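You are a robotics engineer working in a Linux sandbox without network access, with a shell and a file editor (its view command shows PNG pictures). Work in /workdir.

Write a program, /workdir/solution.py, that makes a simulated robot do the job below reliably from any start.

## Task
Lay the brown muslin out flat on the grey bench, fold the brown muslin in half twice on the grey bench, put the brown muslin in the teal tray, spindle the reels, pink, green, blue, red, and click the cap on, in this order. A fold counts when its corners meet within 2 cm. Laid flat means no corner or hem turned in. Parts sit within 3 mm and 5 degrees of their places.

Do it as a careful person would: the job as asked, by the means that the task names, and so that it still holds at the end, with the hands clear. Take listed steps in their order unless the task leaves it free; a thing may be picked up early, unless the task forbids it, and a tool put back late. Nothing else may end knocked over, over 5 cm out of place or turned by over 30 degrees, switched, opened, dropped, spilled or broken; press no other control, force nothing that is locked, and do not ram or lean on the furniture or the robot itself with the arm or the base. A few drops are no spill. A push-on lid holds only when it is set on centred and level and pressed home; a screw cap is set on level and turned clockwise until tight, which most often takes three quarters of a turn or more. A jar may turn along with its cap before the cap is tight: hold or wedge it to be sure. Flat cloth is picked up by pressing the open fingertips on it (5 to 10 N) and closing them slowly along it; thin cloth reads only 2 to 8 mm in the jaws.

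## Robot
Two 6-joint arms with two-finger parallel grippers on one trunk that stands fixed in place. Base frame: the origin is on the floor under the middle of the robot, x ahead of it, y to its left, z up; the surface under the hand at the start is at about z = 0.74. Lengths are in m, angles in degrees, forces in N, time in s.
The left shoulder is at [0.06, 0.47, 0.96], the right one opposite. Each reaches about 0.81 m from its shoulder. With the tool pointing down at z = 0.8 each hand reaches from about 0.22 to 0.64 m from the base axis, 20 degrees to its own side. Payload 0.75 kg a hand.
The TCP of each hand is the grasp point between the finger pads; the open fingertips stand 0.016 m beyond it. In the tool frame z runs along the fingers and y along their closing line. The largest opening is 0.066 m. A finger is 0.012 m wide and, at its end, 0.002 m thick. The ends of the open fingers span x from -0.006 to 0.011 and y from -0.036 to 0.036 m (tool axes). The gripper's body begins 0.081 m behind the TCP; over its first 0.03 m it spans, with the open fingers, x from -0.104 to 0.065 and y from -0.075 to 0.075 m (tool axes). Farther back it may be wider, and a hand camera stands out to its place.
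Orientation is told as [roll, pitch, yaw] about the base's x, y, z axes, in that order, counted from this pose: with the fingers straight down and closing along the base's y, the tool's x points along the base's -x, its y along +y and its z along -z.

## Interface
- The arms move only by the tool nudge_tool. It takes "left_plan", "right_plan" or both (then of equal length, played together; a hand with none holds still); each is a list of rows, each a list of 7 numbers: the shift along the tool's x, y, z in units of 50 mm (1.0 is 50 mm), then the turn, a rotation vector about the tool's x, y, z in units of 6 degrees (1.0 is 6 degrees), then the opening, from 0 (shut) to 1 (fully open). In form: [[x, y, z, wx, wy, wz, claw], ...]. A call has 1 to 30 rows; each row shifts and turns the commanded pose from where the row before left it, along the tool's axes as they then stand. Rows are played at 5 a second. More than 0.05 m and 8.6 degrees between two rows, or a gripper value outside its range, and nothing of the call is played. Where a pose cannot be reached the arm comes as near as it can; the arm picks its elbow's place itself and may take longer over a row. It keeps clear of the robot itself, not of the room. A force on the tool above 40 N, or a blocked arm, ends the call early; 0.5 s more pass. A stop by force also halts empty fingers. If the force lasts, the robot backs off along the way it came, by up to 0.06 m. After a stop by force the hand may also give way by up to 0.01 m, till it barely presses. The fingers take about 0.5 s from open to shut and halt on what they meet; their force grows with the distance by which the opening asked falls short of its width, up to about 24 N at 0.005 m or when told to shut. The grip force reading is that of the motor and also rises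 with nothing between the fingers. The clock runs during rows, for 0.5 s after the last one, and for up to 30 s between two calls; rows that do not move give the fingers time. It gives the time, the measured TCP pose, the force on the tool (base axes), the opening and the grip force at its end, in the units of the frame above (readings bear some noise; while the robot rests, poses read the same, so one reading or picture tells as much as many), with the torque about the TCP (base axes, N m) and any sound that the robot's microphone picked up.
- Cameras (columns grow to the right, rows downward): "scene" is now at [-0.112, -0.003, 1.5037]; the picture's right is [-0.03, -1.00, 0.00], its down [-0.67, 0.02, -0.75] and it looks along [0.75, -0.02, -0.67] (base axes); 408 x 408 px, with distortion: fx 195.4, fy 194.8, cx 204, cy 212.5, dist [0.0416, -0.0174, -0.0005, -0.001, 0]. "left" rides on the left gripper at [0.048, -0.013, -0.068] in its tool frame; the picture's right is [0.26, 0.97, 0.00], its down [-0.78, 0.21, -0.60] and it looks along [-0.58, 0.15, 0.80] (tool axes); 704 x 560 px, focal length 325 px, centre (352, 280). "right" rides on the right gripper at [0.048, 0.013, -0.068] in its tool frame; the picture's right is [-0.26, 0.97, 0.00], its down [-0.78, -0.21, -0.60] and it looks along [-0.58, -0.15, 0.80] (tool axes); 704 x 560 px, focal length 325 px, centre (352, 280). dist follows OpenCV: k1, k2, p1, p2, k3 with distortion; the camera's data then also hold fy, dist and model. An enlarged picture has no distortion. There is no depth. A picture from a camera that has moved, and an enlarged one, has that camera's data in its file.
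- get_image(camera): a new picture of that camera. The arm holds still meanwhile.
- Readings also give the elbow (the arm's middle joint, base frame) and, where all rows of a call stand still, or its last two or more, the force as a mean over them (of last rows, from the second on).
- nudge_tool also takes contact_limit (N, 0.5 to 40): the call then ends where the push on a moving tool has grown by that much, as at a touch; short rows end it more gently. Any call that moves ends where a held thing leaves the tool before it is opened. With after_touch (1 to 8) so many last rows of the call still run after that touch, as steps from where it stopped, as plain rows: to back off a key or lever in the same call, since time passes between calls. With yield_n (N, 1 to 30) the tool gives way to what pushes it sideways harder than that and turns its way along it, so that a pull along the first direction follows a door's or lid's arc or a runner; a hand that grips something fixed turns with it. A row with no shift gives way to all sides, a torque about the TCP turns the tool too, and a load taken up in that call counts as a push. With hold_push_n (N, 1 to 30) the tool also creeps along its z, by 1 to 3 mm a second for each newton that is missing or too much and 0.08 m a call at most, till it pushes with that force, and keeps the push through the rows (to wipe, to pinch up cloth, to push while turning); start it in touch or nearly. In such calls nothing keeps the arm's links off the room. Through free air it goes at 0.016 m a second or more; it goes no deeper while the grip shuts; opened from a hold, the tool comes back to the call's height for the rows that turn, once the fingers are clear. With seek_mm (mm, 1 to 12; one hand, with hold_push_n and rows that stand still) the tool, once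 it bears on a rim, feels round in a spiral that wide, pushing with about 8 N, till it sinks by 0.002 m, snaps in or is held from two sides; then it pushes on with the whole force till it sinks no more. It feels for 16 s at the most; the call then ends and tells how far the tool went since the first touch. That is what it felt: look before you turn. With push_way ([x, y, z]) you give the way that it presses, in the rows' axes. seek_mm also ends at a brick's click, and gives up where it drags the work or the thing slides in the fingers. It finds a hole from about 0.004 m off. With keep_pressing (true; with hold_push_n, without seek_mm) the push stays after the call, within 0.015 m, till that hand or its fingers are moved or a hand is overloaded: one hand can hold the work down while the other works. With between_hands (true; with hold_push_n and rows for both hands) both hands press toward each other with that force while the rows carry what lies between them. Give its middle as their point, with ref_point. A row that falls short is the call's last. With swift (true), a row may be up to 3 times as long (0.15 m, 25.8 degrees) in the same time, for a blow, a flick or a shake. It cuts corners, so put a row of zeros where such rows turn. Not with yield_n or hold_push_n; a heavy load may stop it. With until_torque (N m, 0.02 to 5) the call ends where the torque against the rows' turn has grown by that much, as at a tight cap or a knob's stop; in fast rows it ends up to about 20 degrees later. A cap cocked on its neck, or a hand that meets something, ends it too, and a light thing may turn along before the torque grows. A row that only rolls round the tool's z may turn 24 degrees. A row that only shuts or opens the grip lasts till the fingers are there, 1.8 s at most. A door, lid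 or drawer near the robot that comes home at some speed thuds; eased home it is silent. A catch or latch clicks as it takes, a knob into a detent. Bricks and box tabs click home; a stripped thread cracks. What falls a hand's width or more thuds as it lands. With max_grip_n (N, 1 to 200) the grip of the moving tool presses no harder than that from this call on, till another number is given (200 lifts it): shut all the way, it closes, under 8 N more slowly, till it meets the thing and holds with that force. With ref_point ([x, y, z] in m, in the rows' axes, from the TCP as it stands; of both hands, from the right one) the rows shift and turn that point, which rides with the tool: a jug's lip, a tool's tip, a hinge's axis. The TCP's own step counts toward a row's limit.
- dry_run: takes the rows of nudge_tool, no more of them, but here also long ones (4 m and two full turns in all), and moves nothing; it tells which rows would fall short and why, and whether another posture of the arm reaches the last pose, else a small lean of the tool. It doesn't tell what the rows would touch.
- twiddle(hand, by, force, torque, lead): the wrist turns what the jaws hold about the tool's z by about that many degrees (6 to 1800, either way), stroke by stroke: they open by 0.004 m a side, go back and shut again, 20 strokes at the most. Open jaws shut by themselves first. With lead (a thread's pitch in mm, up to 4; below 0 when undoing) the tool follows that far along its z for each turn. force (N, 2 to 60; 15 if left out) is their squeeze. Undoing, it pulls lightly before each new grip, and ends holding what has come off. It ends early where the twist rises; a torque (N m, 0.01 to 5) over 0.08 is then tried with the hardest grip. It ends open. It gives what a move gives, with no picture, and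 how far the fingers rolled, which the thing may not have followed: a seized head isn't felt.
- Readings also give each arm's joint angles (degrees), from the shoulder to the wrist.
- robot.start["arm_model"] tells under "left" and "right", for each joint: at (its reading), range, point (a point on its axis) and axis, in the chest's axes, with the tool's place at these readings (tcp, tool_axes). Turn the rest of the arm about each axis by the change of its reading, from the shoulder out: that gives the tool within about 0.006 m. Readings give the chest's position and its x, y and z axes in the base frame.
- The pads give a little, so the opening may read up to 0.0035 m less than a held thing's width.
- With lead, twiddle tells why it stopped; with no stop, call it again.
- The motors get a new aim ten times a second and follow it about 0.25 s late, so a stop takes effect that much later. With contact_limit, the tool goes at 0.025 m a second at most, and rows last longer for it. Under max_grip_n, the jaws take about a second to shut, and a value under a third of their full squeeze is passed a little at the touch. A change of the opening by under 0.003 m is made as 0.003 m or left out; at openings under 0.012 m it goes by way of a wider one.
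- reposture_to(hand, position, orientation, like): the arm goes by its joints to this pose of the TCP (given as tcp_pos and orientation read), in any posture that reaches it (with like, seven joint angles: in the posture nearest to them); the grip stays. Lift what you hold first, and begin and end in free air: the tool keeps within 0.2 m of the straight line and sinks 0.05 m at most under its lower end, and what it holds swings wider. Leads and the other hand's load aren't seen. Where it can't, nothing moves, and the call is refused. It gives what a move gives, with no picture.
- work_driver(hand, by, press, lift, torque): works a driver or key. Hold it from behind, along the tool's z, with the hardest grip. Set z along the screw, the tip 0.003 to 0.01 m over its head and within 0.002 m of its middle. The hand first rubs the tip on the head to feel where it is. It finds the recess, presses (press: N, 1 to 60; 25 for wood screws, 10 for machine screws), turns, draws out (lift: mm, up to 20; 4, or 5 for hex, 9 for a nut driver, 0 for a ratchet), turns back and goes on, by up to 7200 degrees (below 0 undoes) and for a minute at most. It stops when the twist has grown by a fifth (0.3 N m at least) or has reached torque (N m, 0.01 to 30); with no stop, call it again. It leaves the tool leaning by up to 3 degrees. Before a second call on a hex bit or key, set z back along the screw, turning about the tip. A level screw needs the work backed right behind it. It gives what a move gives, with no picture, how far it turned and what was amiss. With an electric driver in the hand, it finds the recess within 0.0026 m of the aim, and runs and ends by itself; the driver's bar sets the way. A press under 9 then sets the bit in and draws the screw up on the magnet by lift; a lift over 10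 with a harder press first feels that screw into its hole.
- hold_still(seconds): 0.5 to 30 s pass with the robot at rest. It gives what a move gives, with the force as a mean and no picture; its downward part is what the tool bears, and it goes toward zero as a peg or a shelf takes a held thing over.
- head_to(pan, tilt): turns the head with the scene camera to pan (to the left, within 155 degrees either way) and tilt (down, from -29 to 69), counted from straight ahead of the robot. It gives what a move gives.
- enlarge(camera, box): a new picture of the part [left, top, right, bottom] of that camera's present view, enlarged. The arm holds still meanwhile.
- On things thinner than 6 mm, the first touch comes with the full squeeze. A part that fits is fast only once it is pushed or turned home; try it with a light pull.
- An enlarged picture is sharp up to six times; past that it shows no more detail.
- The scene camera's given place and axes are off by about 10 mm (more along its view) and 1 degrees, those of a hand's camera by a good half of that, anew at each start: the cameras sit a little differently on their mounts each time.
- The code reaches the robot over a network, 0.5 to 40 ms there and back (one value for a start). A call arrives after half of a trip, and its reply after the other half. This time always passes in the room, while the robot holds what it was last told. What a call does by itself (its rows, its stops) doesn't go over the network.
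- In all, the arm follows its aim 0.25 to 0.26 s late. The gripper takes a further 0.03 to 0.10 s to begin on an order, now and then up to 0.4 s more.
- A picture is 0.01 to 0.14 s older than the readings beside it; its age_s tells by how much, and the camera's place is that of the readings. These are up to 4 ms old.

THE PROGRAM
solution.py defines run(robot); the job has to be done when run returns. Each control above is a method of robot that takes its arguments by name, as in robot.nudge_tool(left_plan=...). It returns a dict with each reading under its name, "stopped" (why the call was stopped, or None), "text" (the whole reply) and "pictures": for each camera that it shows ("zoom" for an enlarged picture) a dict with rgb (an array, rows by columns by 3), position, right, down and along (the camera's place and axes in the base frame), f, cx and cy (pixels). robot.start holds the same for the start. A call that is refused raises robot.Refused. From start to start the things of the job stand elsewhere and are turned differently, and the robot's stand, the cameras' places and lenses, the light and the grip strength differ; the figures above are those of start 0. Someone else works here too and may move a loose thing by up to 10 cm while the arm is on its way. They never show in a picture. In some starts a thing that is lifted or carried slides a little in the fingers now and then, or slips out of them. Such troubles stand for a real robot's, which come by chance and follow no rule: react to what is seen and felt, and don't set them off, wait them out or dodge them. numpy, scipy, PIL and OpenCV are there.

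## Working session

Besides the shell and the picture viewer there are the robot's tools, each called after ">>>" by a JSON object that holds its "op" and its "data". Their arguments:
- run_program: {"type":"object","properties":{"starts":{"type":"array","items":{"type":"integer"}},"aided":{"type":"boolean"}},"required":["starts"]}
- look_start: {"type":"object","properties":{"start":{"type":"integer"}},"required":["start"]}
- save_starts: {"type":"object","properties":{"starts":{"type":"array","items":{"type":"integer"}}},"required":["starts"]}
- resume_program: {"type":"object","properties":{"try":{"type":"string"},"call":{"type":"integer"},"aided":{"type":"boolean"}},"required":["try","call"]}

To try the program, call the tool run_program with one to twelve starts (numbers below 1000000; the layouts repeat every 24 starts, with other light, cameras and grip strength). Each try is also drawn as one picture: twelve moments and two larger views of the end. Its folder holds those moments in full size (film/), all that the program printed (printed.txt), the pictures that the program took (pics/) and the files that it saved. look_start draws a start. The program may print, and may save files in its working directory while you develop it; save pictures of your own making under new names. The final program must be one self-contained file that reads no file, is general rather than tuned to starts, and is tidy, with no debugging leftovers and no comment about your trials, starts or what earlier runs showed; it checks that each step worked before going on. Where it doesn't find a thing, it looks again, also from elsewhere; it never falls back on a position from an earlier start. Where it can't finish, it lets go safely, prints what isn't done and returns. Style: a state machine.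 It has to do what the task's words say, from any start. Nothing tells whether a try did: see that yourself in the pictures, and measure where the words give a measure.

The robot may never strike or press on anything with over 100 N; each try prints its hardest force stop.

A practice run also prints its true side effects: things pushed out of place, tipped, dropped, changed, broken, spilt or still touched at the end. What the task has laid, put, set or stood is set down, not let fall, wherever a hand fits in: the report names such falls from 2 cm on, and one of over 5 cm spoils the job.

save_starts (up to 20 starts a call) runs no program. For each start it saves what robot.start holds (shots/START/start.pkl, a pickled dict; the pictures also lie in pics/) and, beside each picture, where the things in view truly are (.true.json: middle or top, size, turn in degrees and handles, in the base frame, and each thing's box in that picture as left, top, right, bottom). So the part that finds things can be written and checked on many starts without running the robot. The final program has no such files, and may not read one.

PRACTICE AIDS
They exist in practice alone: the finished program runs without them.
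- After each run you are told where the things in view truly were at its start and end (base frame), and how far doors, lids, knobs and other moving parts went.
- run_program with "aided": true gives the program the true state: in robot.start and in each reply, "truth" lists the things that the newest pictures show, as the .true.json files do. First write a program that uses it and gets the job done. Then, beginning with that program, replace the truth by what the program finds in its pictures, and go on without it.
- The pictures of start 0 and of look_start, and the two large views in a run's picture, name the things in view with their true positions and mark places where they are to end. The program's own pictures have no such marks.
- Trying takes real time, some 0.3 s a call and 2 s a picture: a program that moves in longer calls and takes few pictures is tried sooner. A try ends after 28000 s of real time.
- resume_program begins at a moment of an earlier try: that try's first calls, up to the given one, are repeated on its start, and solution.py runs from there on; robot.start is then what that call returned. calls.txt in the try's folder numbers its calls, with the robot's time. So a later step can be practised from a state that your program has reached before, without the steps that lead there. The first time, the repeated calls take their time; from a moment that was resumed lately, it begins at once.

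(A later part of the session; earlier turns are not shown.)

```bash
cd /workdir && cat src/c_vision.py src/d_calibration.py
```

```text
# ---------------------------------------------------------------- seeing

# Hue range (degrees), saturation range and least brightness, relative to the grey of the bench.
COLOURS = {"pink": (-28, -1, 0.17, 0.45, 0.55), "red": (-4, 14, 0.46, 0.85, 0.3), "green": (72, 125, 0.15, 0.6, 0.3),
           "blue": (204, 232, 0.19, 0.6, 0.3), "teal": (165, 203, 0.13, 0.75, 0.15), "brown": (19, 42, 0.27, 0.85, 0.1),
           "board": (-60, 24, 0.035, 0.17, 0.5)}


def sample(image, uv):
    """Bilinear values of the image at the pixels."""
    uv = np.asarray(uv, np.float32)
    flat = uv.reshape(len(uv), -1, 2)
    values = cv2.remap(image, flat[..., 0], flat[..., 1], cv2.INTER_LINEAR, borderMode=cv2.BORDER_REPLICATE)
    return values.reshape(uv.shape[:-1] + image.shape[2:])


def bench_grey(view):
    """The colour that the grey bench has in this picture."""
    grid = np.stack(np.meshgrid(np.arange(0.3, 0.9, 0.01), np.arange(-0.6, 0.5, 0.01)), -1).reshape(-1, 2)
    points = at_height(grid, BENCH_Z)
    colours = sample(view.rgb, view.project(points[view.sees(points)])[:, None])[:, 0].astype(float)
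    low, high = np.percentile(colours.min(1), [55, 90])
    return np.median(colours[(colours.min(1) >= low) & (colours.min(1) <= high)], 0)


def hsv_of(rgb, grey):
    return cv2.cvtColor(cv2.GaussianBlur(rgb.astype(np.float32), (0, 0), 0.7) / np.float32(grey), cv2.COLOR_RGB2HSV)


def colour_mask(hsv, name):
    low, high, pale, rich, dark = COLOURS[name]
    return (((hsv[..., 0] - low) % 360 <= high - low) & (hsv[..., 1] >= pale) & (hsv[..., 1] <= rich)
            & (hsv[..., 2] >= dark)).astype(np.uint8)


def disc(radius):
    return cv2.getStructuringElement(cv2.MORPH_ELLIPSE, (2 * radius + 1,) * 2)


def opened(mask, radius):
    return cv2.morphologyEx(mask, cv2.MORPH_OPEN, disc(radius))


def closed(mask, radius):
    return cv2.morphologyEx(mask, cv2.MORPH_CLOSE, disc(radius))


def blobs(mask, least=1):
    """The connected parts of a mask as (mask, area, centre), largest first."""
    count, labels, stats, centres = cv2.connectedComponentsWithStats(mask)
    order = sorted(range(1, count), key=lambda k: -stats[k, cv2.CC_STAT_AREA])[:12]
    return [((labels == k).astype(np.uint8), stats[k, cv2.CC_STAT_AREA], centres[k])
            for k in order if stats[k, cv2.CC_STAT_AREA] >= least]


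def outline(mask):
    return max(cv2.findContours(mask, cv2.RETR_EXTERNAL, cv2.CHAIN_APPROX_NONE)[0], key=len)[:, 0]


def filled(mask, contour):
    return cv2.fillPoly(np.zeros_like(mask), [np.round(contour).astype(np.int32)], 1)


def find_edges(view, points, tangents, reach, hidden=None, image=None, falling=None):
    """Look across the projected model edges for the nearest strong step in colour.

    Where falling is set, only a step down toward the tangent's right (seen from above) counts.
    Gives the pixels found, the unit normals there, and which of the points found one."""
    image = np.log(view.rgb.astype(np.float32) + 15) if image is None else image[..., None]
    uv = view.project(points)
    along = unit(view.project(points + 0.001 * tangents) - uv)
    normal = perp(along)
    steps = np.arange(-reach - 1, reach + 1.01, 0.5)
    line = uv[:, None] + steps[None, :, None] * normal[:, None]
    profile = sum(sample(image, line + k * along[:, None]) for k in range(-2, 3)) / 5
    profile = (profile[:, :-2] + 2 * profile[:, 1:-1] + profile[:, 2:]) / 4
    change = profile[:, 2:] - profile[:, :-2]
    strength = np.linalg.norm(change, axis=-1)
    steps = steps[2:-2]
    peaks = np.zeros_like(strength, bool)
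    peaks[:, 1:-1] = (strength[:, 1:-1] >= strength[:, :-2]) & (strength[:, 1:-1] > strength[:, 2:])
    if falling is not None:
        peaks &= (change.sum(-1) < 0) | ~falling[:, None]
    best = np.clip(np.argmax(peaks * np.sqrt(strength) * np.exp(-0.7 * (steps / reach) ** 2), 1), 1, len(steps) - 2)
    before, peak, after = (strength[np.arange(len(uv)), best + k] for k in (-1, 0, 1))
    shift = steps[best] + 0.5 * np.clip((before - after) / np.minimum(2 * (before - 2 * peak + after), -1e-9), -1, 1)
    pixels = uv + shift[:, None] * normal
    found = view.sees(points, 4) & (peak > 0.035) & peaks.any(1)
    if hidden is not None:
        found &= sample(hidden, pixels[:, None] + [[-3], [0], [3]] * normal[:, None]).max(1) == 0
    return pixels, normal, found


def faces(view, points, tangents):
    """Whether the camera stands on the outer side of these edges, which run anticlockwise."""
    return np.sum((points - view.place)[:, :2] * perp(tangents[:, :2]), 1) > 0


def tealness(view):
    levels = np.log(view.rgb.astype(np.float32) + 15)
    return 2 * (levels[..., 1] + levels[..., 2]) - 4 * levels[..., 0]


def polygon_edges(corners, z, count, inset=0.012):
    """Points along the sides of a level polygon, and the sides' directions there."""
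    points, tangents = [], []
    for a, b in zip(corners, np.roll(corners, -1, 0)):
        way = unit(b - a)
        points.append(np.linspace(a + inset * way, b - inset * way, count))
        tangents.append(np.tile(way, (count, 1)))
    return at_height(np.concatenate(points), z), at_height(np.concatenate(tangents), 0.0)


def circle_edges(centre, normal, radius, count):
    angles = np.linspace(0, 2 * np.pi, count, endpoint=False)
    spokes = at_height(np.stack([np.cos(angles), np.sin(angles)], -1), 0.0) @ turn_onto(UP, normal).T
    return centre + radius * spokes, np.cross(normal, spokes)


class Chart:
    """A level grid laid over a part of the bench: columns run along x, rows along y."""

    def __init__(self, low, high, cell):
        self.low, self.cell = np.asarray(low, float), cell
        self.shape = tuple(np.ceil((np.asarray(high) - self.low) / cell).astype(int)[::-1] + 1)

    def to_bench(self, cells):
        return self.low + np.asarray(cells, float) * self.cell

    def to_cells(self, xy):
        return (np.asarray(xy, float)[..., :2] - self.low) / self.cell

    def points(self, z):
        return at_height(self.to_bench(np.stack(np.meshgrid(*map(np.arange, self.shape[::-1])), -1)), z)

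    def draw(self, view, image, z):
        """The image of that view as seen from straight above, true at the height z."""
        points = self.points(z)
        top = sample(image, view.project(points))
        top[~view.sees(points, 0)] = 0
        return top


def best_rectangle(chart, score, size, yaws, allowed=True):
    """Middle and yaw of the rectangle of that size that gathers the most score inside and the least around it."""
    best, half = (-np.inf, None), int(np.ceil((norm(size) / 2 + 0.03) / chart.cell))
    for yaw in yaws:
        inside, around = (cv2.fillPoly(np.zeros((2 * half + 1,) * 2, np.float32), [np.round(
            rectangle((half, half), (size + grow) / chart.cell, yaw)).astype(np.int32)], 1) for grow in (0, 0.03))
        fit = np.where(allowed, cv2.filter2D(np.float32(score), -1, 2 * inside - around, borderType=0), -np.inf)
        if fit.max() > best[0]:
            best = fit.max(), np.r_[chart.to_bench(np.unravel_index(fit.argmax(), fit.shape)[::-1]), yaw]
    return best[1]


def guess_tray(view):
    """Middle and yaw of the tray, roughly."""
    chart = Chart((0.15, -0.2), (0.9, 0.8), 0.004)
    hsv = chart.draw(view, hsv_of(view.rgb, bench_grey(view)), BENCH_Z + TRAY_HEIGHT)
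    teal = colour_mask(hsv, "teal")
    if teal.sum() * chart.cell ** 2 < 0.15 * TRAY_SIZE ** 2:
        raise Trouble("the tray is not in sight")
    grey = (hsv[..., 2] > 0.6) & (hsv[..., 1] < 0.1)
    return best_rectangle(chart, teal - 1.0 * grey, np.full(2, TRAY_SIZE), np.arange(-45, 45, 2.0))


def tray_edges(tray):
    return polygon_edges(rectangle(tray[:2], np.full(2, TRAY_SIZE), tray[2]), BENCH_Z + TRAY_HEIGHT, 10, 0.025)


def find_reel_hole(view, hsv, name, near=None, within=None):
    """The pixel of the hole in the top of the reel of that colour, or None."""
    for mask, area, centre in blobs(closed(opened(colour_mask(hsv, name), 1), 1), 30):
        spot = view.on_level(centre, BOARD_Z + REEL_HEIGHT) if near is None else near
        if view.ray(centre)[2] > -0.1 and near is None:
            continue
        radius = REEL_RADIUS[name] * view.focal[0] / view.depth(spot)
        if not 0.3 < area / (np.pi * radius ** 2) < 2.6 or (near is None and not on_bench(spot)):
            continue
        if near is not None and norm(view.project(near) - centre) > within * radius / REEL_RADIUS[name]:
            continue
        body = cv2.erode(filled(mask, outline(mask)), disc(1))
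        face = np.percentile(hsv[..., 2][mask > 0], 70)
        for hole, size, middle in blobs(body & (hsv[..., 2] < 0.55 * face), 3):
            ring = (cv2.dilate(hole, disc(max(3, int(radius / 5)))) > 0) & (cv2.dilate(hole, disc(2)) == 0)
            if 0.005 < size / (np.pi * radius ** 2) < 0.1 and np.mean(hsv[..., 2][ring] > 0.75 * face) > 0.9:
                rows, columns = np.nonzero(cv2.dilate(hole, disc(2)))
                weight = np.clip(0.85 - hsv[rows, columns, 2] / face, 0, 0.35)
                return np.array([columns @ weight, rows @ weight]) / weight.sum()
    return None


def guess_reels(view):
    """Where the reels lie, roughly, by their colours."""
    hsv, places = hsv_of(view.rgb, bench_grey(view)), {}
    for name, radius in REEL_RADIUS.items():
        for _, area, centre in blobs(closed(opened(colour_mask(hsv, name), 1), 1), 12):
            spot = view.on_level(centre, BOARD_Z + REEL_HEIGHT / 2)
            if on_bench(spot) and 0.3 < area / (np.pi * (radius * view.focal[0] / view.depth(spot)) ** 2) < 2.6:
                places.setdefault(name, spot)
    return places


def on_bench(point):
    """Whether a point lies on the part of the bench where the things of the job can be."""
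    return 0.18 < point[0] < 0.85 and -0.65 < point[1] < 0.65


def guess_spindle(view, board):
    """Where the spindle stands, roughly: its foot is the dark disc on the board."""
    chart = Chart(board[:2] - 0.22, board[:2] + 0.22, 0.002)
    hsv = chart.draw(view, hsv_of(view.rgb, bench_grey(view)), BOARD_Z + 0.008)
    on_board = filled(np.zeros(chart.shape, np.uint8), chart.to_cells(rectangle(board[:2], BOARD_SIZE, board[2])))
    dark = ((hsv[..., 2] < 0.5) & (hsv[..., 1] < 0.25)).astype(np.float32) * on_board
    foot = disc(round(SPINDLE_FOOT_RADIUS / chart.cell)).astype(np.float32)
    fit = cv2.filter2D(dark, -1, foot / foot.sum(), borderType=0)
    if fit.max() < 0.3:
        raise Trouble("the spindle is not in sight")
    return chart.to_bench(np.unravel_index(fit.argmax(), fit.shape)[::-1])


def fit_line(points):
    """A point on the line through the points, and its direction from the first toward the last."""
    way = np.linalg.svd(points - points.mean(0), full_matrices=False)[2][0]
    return points.mean(0), way * np.sign(way @ (points[-1] - points[0]))


def meeting_point(first, second):
    (a, u), (b, v) = first, second
    return a + u * ((b - a) @ perp(v)) / (u @ perp(v) + 1e-9)


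Tip = namedtuple("Tip", "index point inward angle crooked blunt corner")


class Sheet:
    """The outline of the muslin on the bench, as one picture shows it."""

    STEP = 0.002

    def __init__(self, view, chart, near, least):
        self.view, self.chart = view, chart
        hsv = chart.draw(view, hsv_of(view.rgb, view.grey), BENCH_Z + 0.002)
        parts = blobs(closed(opened(colour_mask(hsv, "brown"), 1), 2), least / chart.cell ** 2)
        parts = [part for part in parts if np.median(hsv[..., 1][part[0] > 0]) < 0.64]
        if not parts:
            raise Trouble("the muslin is not in sight")
        mask = min(parts, key=lambda part: norm(chart.to_bench(part[2]) - near[:2]) / np.sqrt(part[1]))[0]
        self.mask = filled(mask, outline(mask))
        self.share = self.mask.sum() * (chart.cell / CLOTH_SIDE) ** 2
        self.middle = chart.to_bench(np.argwhere(self.mask).mean(0)[::-1])
        self.depth = cv2.distanceTransform(np.pad(self.mask, 1), cv2.DIST_L2, 5) * chart.cell
        edge = chart.to_bench(outline(self.mask)[::-1])
        edge = sum(np.roll(edge, k, 0) for k in (-1, 0, 1)) / 3
        run = np.r_[0, np.cumsum(np.linalg.norm(np.diff(edge, axis=0), axis=1))]
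        self.edge = np.stack([np.interp(np.arange(0, run[-1], self.STEP), run, edge[:, k]) for k in (0, 1)], -1)

    def inside(self, points):
        """How far inside the outline the points lie; 0 outside."""
        return sample(self.depth, self.chart.to_cells(points).reshape(len(points), -1, 2) + 1).reshape(points.shape[:-1])

    def arc(self, first, last):
        """The outline between two of its points, anticlockwise."""
        return self.edge[np.arange(first, first + (last - first) % len(self.edge) + 1) % len(self.edge)]

    def tip_at(self, index, span=0.05):
        """The shape of the outline round one of its points; blunt is how far it falls short of a sharp corner."""
        count = round(span / self.STEP)
        sides = self.arc(index + count // 5, index + count), self.arc(index - count, index - count // 5)[::-1]
        lines = [fit_line(side) for side in sides]
        corner = meeting_point(*lines)
        crooked = max(np.abs((side - point) @ perp(way)).max() for side, (point, way) in zip(sides, lines))
        inward = unit(perp(lines[0][1] - lines[1][1]))
        return Tip(index, self.edge[index], inward, (heading(lines[1][1]) - heading(lines[0][1])) % 360, crooked,
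                   np.linalg.norm(self.edge - corner, axis=1).min(), corner)

    def tip_toward(self, degrees):
        return self.tip_at(int(np.argmax(self.edge @ toward(degrees))))

    def tips(self, span=0.04):
        """The places where the outline juts out."""
        count = round(span / self.STEP)
        ahead, behind = (unit(np.roll(self.edge, k, 0) - self.edge) for k in (-count, count))
        angles = np.degrees(np.arctan2(np.sum(perp(ahead) * behind, 1), np.sum(ahead * behind, 1))) % 360
        sharpest = np.min([np.roll(angles, k) for k in range(-count // 2, count // 2 + 1)], 0)
        return [self.tip_at(i, 1.25 * span) for i in np.nonzero((angles < 145) & (angles <= sharpest))[0]]

    def corners(self):
        """The near right, far right, far left and near left corner of a roughly rectangular outline."""
        yaw = wrap(cv2.minAreaRect(np.float32(self.edge))[2], 90)
        return [self.tip_toward(yaw + way) for way in (-135, -45, 45, 135)]

    def pinch_spot(self, target, yaw, opening, margin=0.005):
        """The spot nearest to the target where both open fingertips stand on the cloth, or None."""
        spots = target + np.stack(np.meshgrid(*[np.arange(-0.08, 0.08, 0.002)] * 2), -1).reshape(-1, 2)
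        pads = [a * FINGERTIP_HALF_WIDTH * toward(yaw) + b * (opening / 2 + 0.001) * perp(toward(yaw))
                for a in (1, -1) for b in (1, 0, -1)]
        spots = spots[np.min([self.inside(spots + pad) for pad in pads], 0) >= margin]
        return spots[np.argmin(np.linalg.norm(spots - target, axis=1))] if len(spots) else None

    def straddle_spot(self, tip, yaw, opening, bite):
< truncated lines 304-314 >
...03
        if spare < 0:
            return None
        middle = (band[0] + band[-1]) / 2
        return tip.point + along[row] * inward + np.clip(taken.mean(), middle - spare / 2, middle + spare / 2) * perp(inward)


def corner_doubt(tip):
    """Near 0 for a tip that looks like a square corner lying flat."""
    return min(abs(tip.angle - 90) / 25, 2.0) + min(tip.crooked / 0.004, 1.5) + min(tip.blunt / 0.008, 1.5)


def is_square(tip):
    return abs(tip.angle - 90) < 17 and tip.crooked < 0.004 and tip.blunt < 0.008


# ---------------------------------------------------------------- finding the true poses of arms and cameras

# Where each hand looks from: the thing, the fingertips' place from it, the yaw and the lean.
SURVEY_VIEWS = {
    "right": (("reels", -0.04, -0.04, 0.2, 10, 0), ("reels", 0.03, -0.08, 0.2, 55, 5), ("reels", 0.1, -0.02, 0.2, 100, 0),
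              ("reels", -0.03, 0.02, 0.16, -10, 0), ("reels", -0.07, 0.13, 0.2, -50, 5), ("reels", 0.06, 0.16, 0.17, -70, 5),
              ("reels", 0.0, 0.25, 0.2, -75, 15), ("tray", -0.08, -0.22, 0.2, 60, 15), ("reels", -0.05, 0.08, 0.27, 0, 20)),
    "left": (("tray", -0.1, 0.15, 0.2, -45, 5), ("tray", 0.04, 0.19, 0.18, -100, 5), ("tray", -0.12, 0.0, 0.2, 5, 0),
             ("tray", -0.1, -0.15, 0.17, 45, 10), ("tray", 0.03, -0.2, 0.17, 75, 0), ("reels", 0.04, 0.24, 0.17, -100, 0),
             ("reels", -0.08, 0.17, 0.15, -55, 5), ("reels", -0.1, 0.13, 0.18, -10, 0), ("tray", -0.06, 0.03, 0.28, -30, 25))}


def finger_edges(opening, count):
    """Points on the outline of both fingers in the tool frame, and the outline's directions there."""
    points, tangents = [], []
    for side in (1, -1):
        for (a, b), (first, last) in zip(FINGER_EDGES, ((0.12, 0.7), (0.3, 0.7), (0.15, 1.0))):
            line = a + np.linspace(first, last, count)[:, None] * (b - a) + [0, opening / 2, 0]
            points.append(line * [1, side, 1])
            tangents.append(np.tile(unit(b - a) * [1, side, 1], (count, 1)))
    return np.concatenate(points), np.concatenate(tangents)


class Survey:
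    """Fits the errors of both arms and all cameras to pictures of the reels, the board and the bench's edges."""

    def __init__(self, rig):
        self.rig = rig
        self.shots = []
        self.fingers = {}
        self.holes = {}
        self.board = None       # x, y, yaw
        self.tray = None        # x, y, yaw
        self.bench = None       # front and right edge as distances from the origin, and yaw

    def take_pictures(self):
        """The scene camera finds the reels and the tray; then each hand looks at them from all sides."""
        rig = self.rig
        self.add("scene", rig.scene_view(at_height([[0.25, -0.55], [0.25, 0.55], [0.9, 0.0]], BENCH_Z)))
        reels = guess_reels(self.shots[0]["view"])
        if len(reels) < 3:
            raise Trouble("the reels are not in sight")
        middle = {"reels": np.mean(list(reels.values()), 0) + UP * REEL_HEIGHT / 2,
                  "tray": at_height(guess_tray(self.shots[0]["view"]), BENCH_Z + TRAY_HEIGHT)}
        self.add("scene", rig.scene_view(middle["reels"] + [0.04, 0.0, 0.0], 0.2))
        self.add("scene", rig.scene_view(middle["tray"], 0.2))
        for hand, views in SURVEY_VIEWS.items():
            for thing, dx, dy, dz, yaw, lean in views:
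                tip = middle[thing] + [dx, dy, dz - FINGERTIP[2]]
                axes = rig.arms[hand].leaned_to_reach(tip, pointing(yaw, lean))
                if axes is not None:
                    rig.move({hand: tip_pose(tip, axes)})
                    self.add(hand, rig.look(hand))
            rig.move({hand: PARKED[hand]})

    def add(self, camera, view):
        shot = {"camera": camera, "view": view, "hidden": None, "holes": {}}
        if camera != "scene":
            shot["pose"] = read_pose(self.rig.reading, camera)
            shot["joints"] = self.rig.arms[camera].joints(*shot["pose"])[:2]
        hsv = hsv_of(view.rgb, bench_grey(view))
        for name in REEL_RADIUS:
            pixel = find_reel_hole(view, hsv, name, self.holes.get(name), 0.09)
            if pixel is not None:
                shot["holes"][name] = pixel
                self.holes.setdefault(name, view.on_level(pixel, BOARD_Z + REEL_HEIGHT))
        self.shots.append(shot)

    def measure_fingers(self, hand):
        """The fingers are what stays dark in all pictures of a hand; their outline shows how the camera sits."""
        arm, shots = self.rig.arms[hand], [s for s in self.shots if s["camera"] == hand]
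        rgb = np.max([s["view"].rgb for s in shots], 0)
        grey = rgb.mean(2)
        dark = opened((grey < 0.5 * np.percentile(grey, 75)).astype(np.uint8), 1)
        for shot in shots:
            shot["hidden"] = cv2.dilate(dark, disc(3))
        view = shots[0]["view"].moved(*arm.mount)
        view.rgb = rgb
        points, tangents = finger_edges(self.rig.opening(hand), 8)
        tips = []
        for side, (mask, _, _) in zip((-1, 1), sorted(blobs(dark)[:2], key=lambda blob: blob[2][0])):
            edge = outline(mask)
            tips.append(edge[np.argmin(edge @ [1.2 * side, 1.0])])
        corners = (FINGER_EDGES[1, 0] + [0, self.rig.opening(hand) / 2, 0]) * [[1, -1, 1], [1, 1, 1]]
        spread = arm.ERROR_SPREAD[11:]

        def mounted(x):
            return view.moved(*arm.camera_mount(np.r_[np.zeros(11), x]))

        x = least_squares(lambda x: np.r_[(mounted(x).project(corners) - tips).ravel(), x / spread],
                          np.zeros(6), x_scale=spread).x
        for reach in (8, 4, 2):
            pixels, normals, found = find_edges(mounted(x), points, tangents, reach)
            x = least_squares(lambda x: np.r_[np.sum((mounted(x).project(points) - pixels) * normals, 1)[found] / 0.4,
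                                              x / spread], x, x_scale=spread, loss="soft_l1").x
        arm.errors[11:] = x
        self.fingers[hand] = view, points[found], pixels[found], normals[found]

    def guess_board(self, view):
        chart = Chart((0.15, -0.75), (0.95, 0.85), 0.004)
        hsv = chart.draw(view, hsv_of(view.rgb, bench_grey(view)), BOARD_Z)
        score = (colour_mask(hsv, "board") & (hsv[..., 2] < 0.9)) - 1.5 * ((hsv[..., 2] > 0.88) & (hsv[..., 1] < 0.1))
        middle = np.mean([p[:2] for p in self.holes.values()], 0)
        near = np.linalg.norm(chart.points(0.0)[..., :2] - middle, axis=-1) < 0.2
        return best_rectangle(chart, score, BOARD_SIZE, np.arange(-90, 90, 3.0), near)

    @staticmethod
    def board_edges(board):
        return polygon_edges(rectangle(board[:2], BOARD_SIZE, board[2]), BOARD_Z, 16)

    @staticmethod
    def bench_edges(bench):
        ahead = toward(bench[2])
        front = bench[0] * ahead + np.linspace(-0.6, 0.6, 49)[:, None] * perp(ahead)
        right = bench[1] * perp(ahead) + np.linspace(0.33, 0.9, 16)[:, None] * ahead
        ways = np.r_[np.tile(perp(ahead), (len(front), 1)), np.tile(ahead, (len(right), 1))]
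        return at_height(np.r_[front, right], BENCH_Z), at_height(ways, 0.0)

    def guess_bench(self):
        """The bench ends where its grey ends in the hands' pictures."""
        chart = Chart((0.1, -0.95), (0.9, 0.6), 0.003)
        grey, seen = np.zeros(chart.shape), np.zeros(chart.shape)
        for shot in self.shots:
            if shot["camera"] != "scene":
                view = shot["view"]
                hsv = hsv_of(view.rgb, bench_grey(view))
                shows = chart.draw(view, 1 - shot["hidden"], BENCH_Z)
                grey += shows * chart.draw(view, ((hsv[..., 1] < 0.13) & (hsv[..., 2] > 0.6)).astype(np.uint8), BENCH_Z)
                seen += shows
        points = chart.points(0.0)[..., :2][seen > 0]
        vote = (grey / np.maximum(seen, 1) - 0.5)[seen > 0]

        def best_edge(way):
            order = np.argsort(-points @ way)
            total = np.where(points[order] @ way < self.board[:2] @ way - 0.08, np.cumsum(vote[order]), -np.inf)
            return total.max(), points[order[total.argmax()]] @ way

        yaw = max(np.arange(-20, 20.1, 0.5), key=lambda yaw: best_edge(toward(yaw))[0])
        front = best_edge(toward(yaw))[1]
        points, vote = (a[points @ toward(yaw) > front] for a in (points, vote))
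        self.bench = np.array([front, best_edge(perp(toward(yaw)))[1], yaw])

    def cameras(self, errors):
        """Places and axes of all shots' cameras, given the errors of the arms and of the scene camera."""
        places, axes = np.zeros((len(self.shots), 3)), np.zeros((len(self.shots), 3, 3))
        for camera, (index, place, pose, points, ways) in self.groups.items():
            if camera == "scene":
                places[index], axes[index] = place + errors[camera][:3], turn(errors[camera][3:]) @ pose
                continue
            arm = self.rig.arms[camera]
            offset, mount = arm.camera_mount(errors[camera])
            rotation, shift = arm.error_motion(points, ways, errors[camera])
            places[index] = (rotation @ (place + pose @ offset)[..., None])[..., 0] + shift
            axes[index] = rotation @ pose @ mount
        return places, axes

    def group_shots(self):
        self.groups = {}
        for camera in HANDS + ("scene",):
            index = [i for i, s in enumerate(self.shots) if s["camera"] == camera]
            shots = [self.shots[i] for i in index]
            if camera == "scene":
                self.groups[camera] = (index, np.array([s["view"].place for s in shots]),
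                                       np.array([s["view"].axes for s in shots]), None, None)
            else:
                self.groups[camera] = (index, *(np.array([s[key][k] for s in shots])
                                                for key in ("pose", "joints") for k in (0, 1)))

    def landmarks(self, holes, board, tray, bench):
        return np.concatenate([holes, self.board_edges(board)[0], tray_edges(tray)[0], self.bench_edges(bench)[0]])

    def sightings(self, shot, reaches):
        """Landmark numbers, pixels and measuring directions in one shot; edges are sought within their reaches."""
        names, view = list(self.holes), shot["view"]
        rows = [([names.index(name)], [uv], [1.5 * way])
                for (name, uv), way in itertools.product(shot["holes"].items(), np.eye(2))]
        first = len(names)
        for thing, (points, tangents) in (("board", self.board_edges(self.board)), ("tray", tray_edges(self.tray)),
                                          ("bench", self.bench_edges(self.bench))):
            if thing in reaches:
                outside = faces(view, points, tangents)
                uv, across, found = find_edges(
                    view, points, tangents, reaches[thing], shot["hidden"], tealness(view) if thing == "tray" else None,
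                    {"board": outside, "tray": ~outside, "bench": None}[thing])
                if thing == "tray":
                    found &= ~outside
                if thing == "bench" and shot["camera"] == "scene":
                    found &= np.abs(tangents[:, 0]) > 0.5
                rows.append((first + np.nonzero(found)[0], uv[found], across[found]))
            first += len(points)
        return [np.concatenate([row[k] for row in rows] or [np.zeros((0,) + (2,) * (k > 0))]) for k in range(3)]

    def adjust(self, scale, reaches):
        """One round of the fit, tolerant of misses beyond scale (pixels); tells each camera's share of close ones."""
        names, rig = list(self.holes), self.rig
        seen = [self.sightings(shot, reaches) for shot in self.shots]
        index = np.repeat(np.arange(len(seen)), [len(s[0]) for s in seen])
        mark, pixel, normal = (np.concatenate(part) for part in zip(*seen))
        focal, centre = (np.array([getattr(s["view"], key) for s in self.shots])[index] for key in ("focal", "centre"))
        parts = [rig.arms["left"].errors, rig.arms["right"].errors, rig.scene_error,
                 np.ravel([self.holes[n] for n in names]), self.board, self.tray, self.bench]
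        cuts = np.cumsum([len(p) for p in parts])[:-1]
        start = np.concatenate(parts)
        spread = np.r_[Arm.ERROR_SPREAD, Arm.ERROR_SPREAD, [0.012] * 3, np.radians([1.2] * 3),
                       [0.1, 0.1, 0.003] * len(names), [0.1, 0.1, 20] * 3]
        prior = np.where(np.arange(len(start)) < cuts[2], 0.0, start)
        prior[cuts[2] + 2:cuts[3]:3] = BOARD_Z + REEL_HEIGHT - 0.002

        def residuals(x):
            left, right, scene, holes, *outlines = np.split(x, cuts)
            errors = {"left": left, "right": right, "scene": scene}
            places, axes = self.cameras(errors)
            marks = self.landmarks(holes.reshape(-1, 3), *outlines)
            local = np.einsum("ni,nij->nj", marks[mark.astype(int)] - places[index], axes[index])
            misses = [np.sum((local[:, :2] / local[:, 2:] * focal + centre - pixel) * normal, 1) / scale]
            for hand, (view, points, uv, across) in self.fingers.items():
                mounted = view.moved(*rig.arms[hand].camera_mount(errors[hand]))
                misses.append(np.sum((mounted.project(points) - uv) * across, 1) / 0.5)
            misses = np.concatenate(misses)
            return np.r_[np.sign(misses) * np.sqrt(np.log1p(misses ** 2)), (x - prior) / spread]

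        fit = least_squares(residuals, start, x_scale=spread, max_nfev=12)
        left, right, rig.scene_error, holes, self.board, self.tray, self.bench = np.split(fit.x, cuts)
        rig.arms["left"].errors, rig.arms["right"].errors = left, right
        self.holes = dict(zip(names, holes.reshape(-1, 3)))
        for shot, place, axes in zip(self.shots, *self.cameras({"left": left, "right": right, "scene": rig.scene_error})):
            shot["view"] = shot["view"].moved(place, axes)
        close = np.abs(fit.fun[:len(index)]) < 1.2
        cameras = np.array([s["camera"] for s in self.shots])[index]
        return {camera: float(close[cameras == camera].sum() / max((cameras == camera).sum(), 100))
                for camera in self.groups}

    def solve(self):
        """Fit everything, from coarse to fine; tells for each camera what share of its measurements agree."""
        for hand in HANDS:
            self.measure_fingers(hand)
        self.group_shots()
        for camera, (index, *_) in self.groups.items():
            self.rig.grey[camera] = np.median([bench_grey(self.shots[i]["view"]) for i in index], 0)
        self.board, self.tray, self.bench = np.zeros((3, 3))
        self.adjust(6.0, {})
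        self.board, self.tray = self.guess_board(self.shots[0]["view"]), guess_tray(self.shots[0]["view"])
        self.adjust(4.0, {"tray": 45})
        self.adjust(1.5, {"tray": 20, "board": 10})
        self.adjust(0.8, {"tray": 8, "board": 5})
        self.guess_bench()
        self.adjust(0.6, {"tray": 4, "board": 3, "bench": 6})
        return self.adjust(0.4, {"tray": 3, "board": 2, "bench": 2})
```

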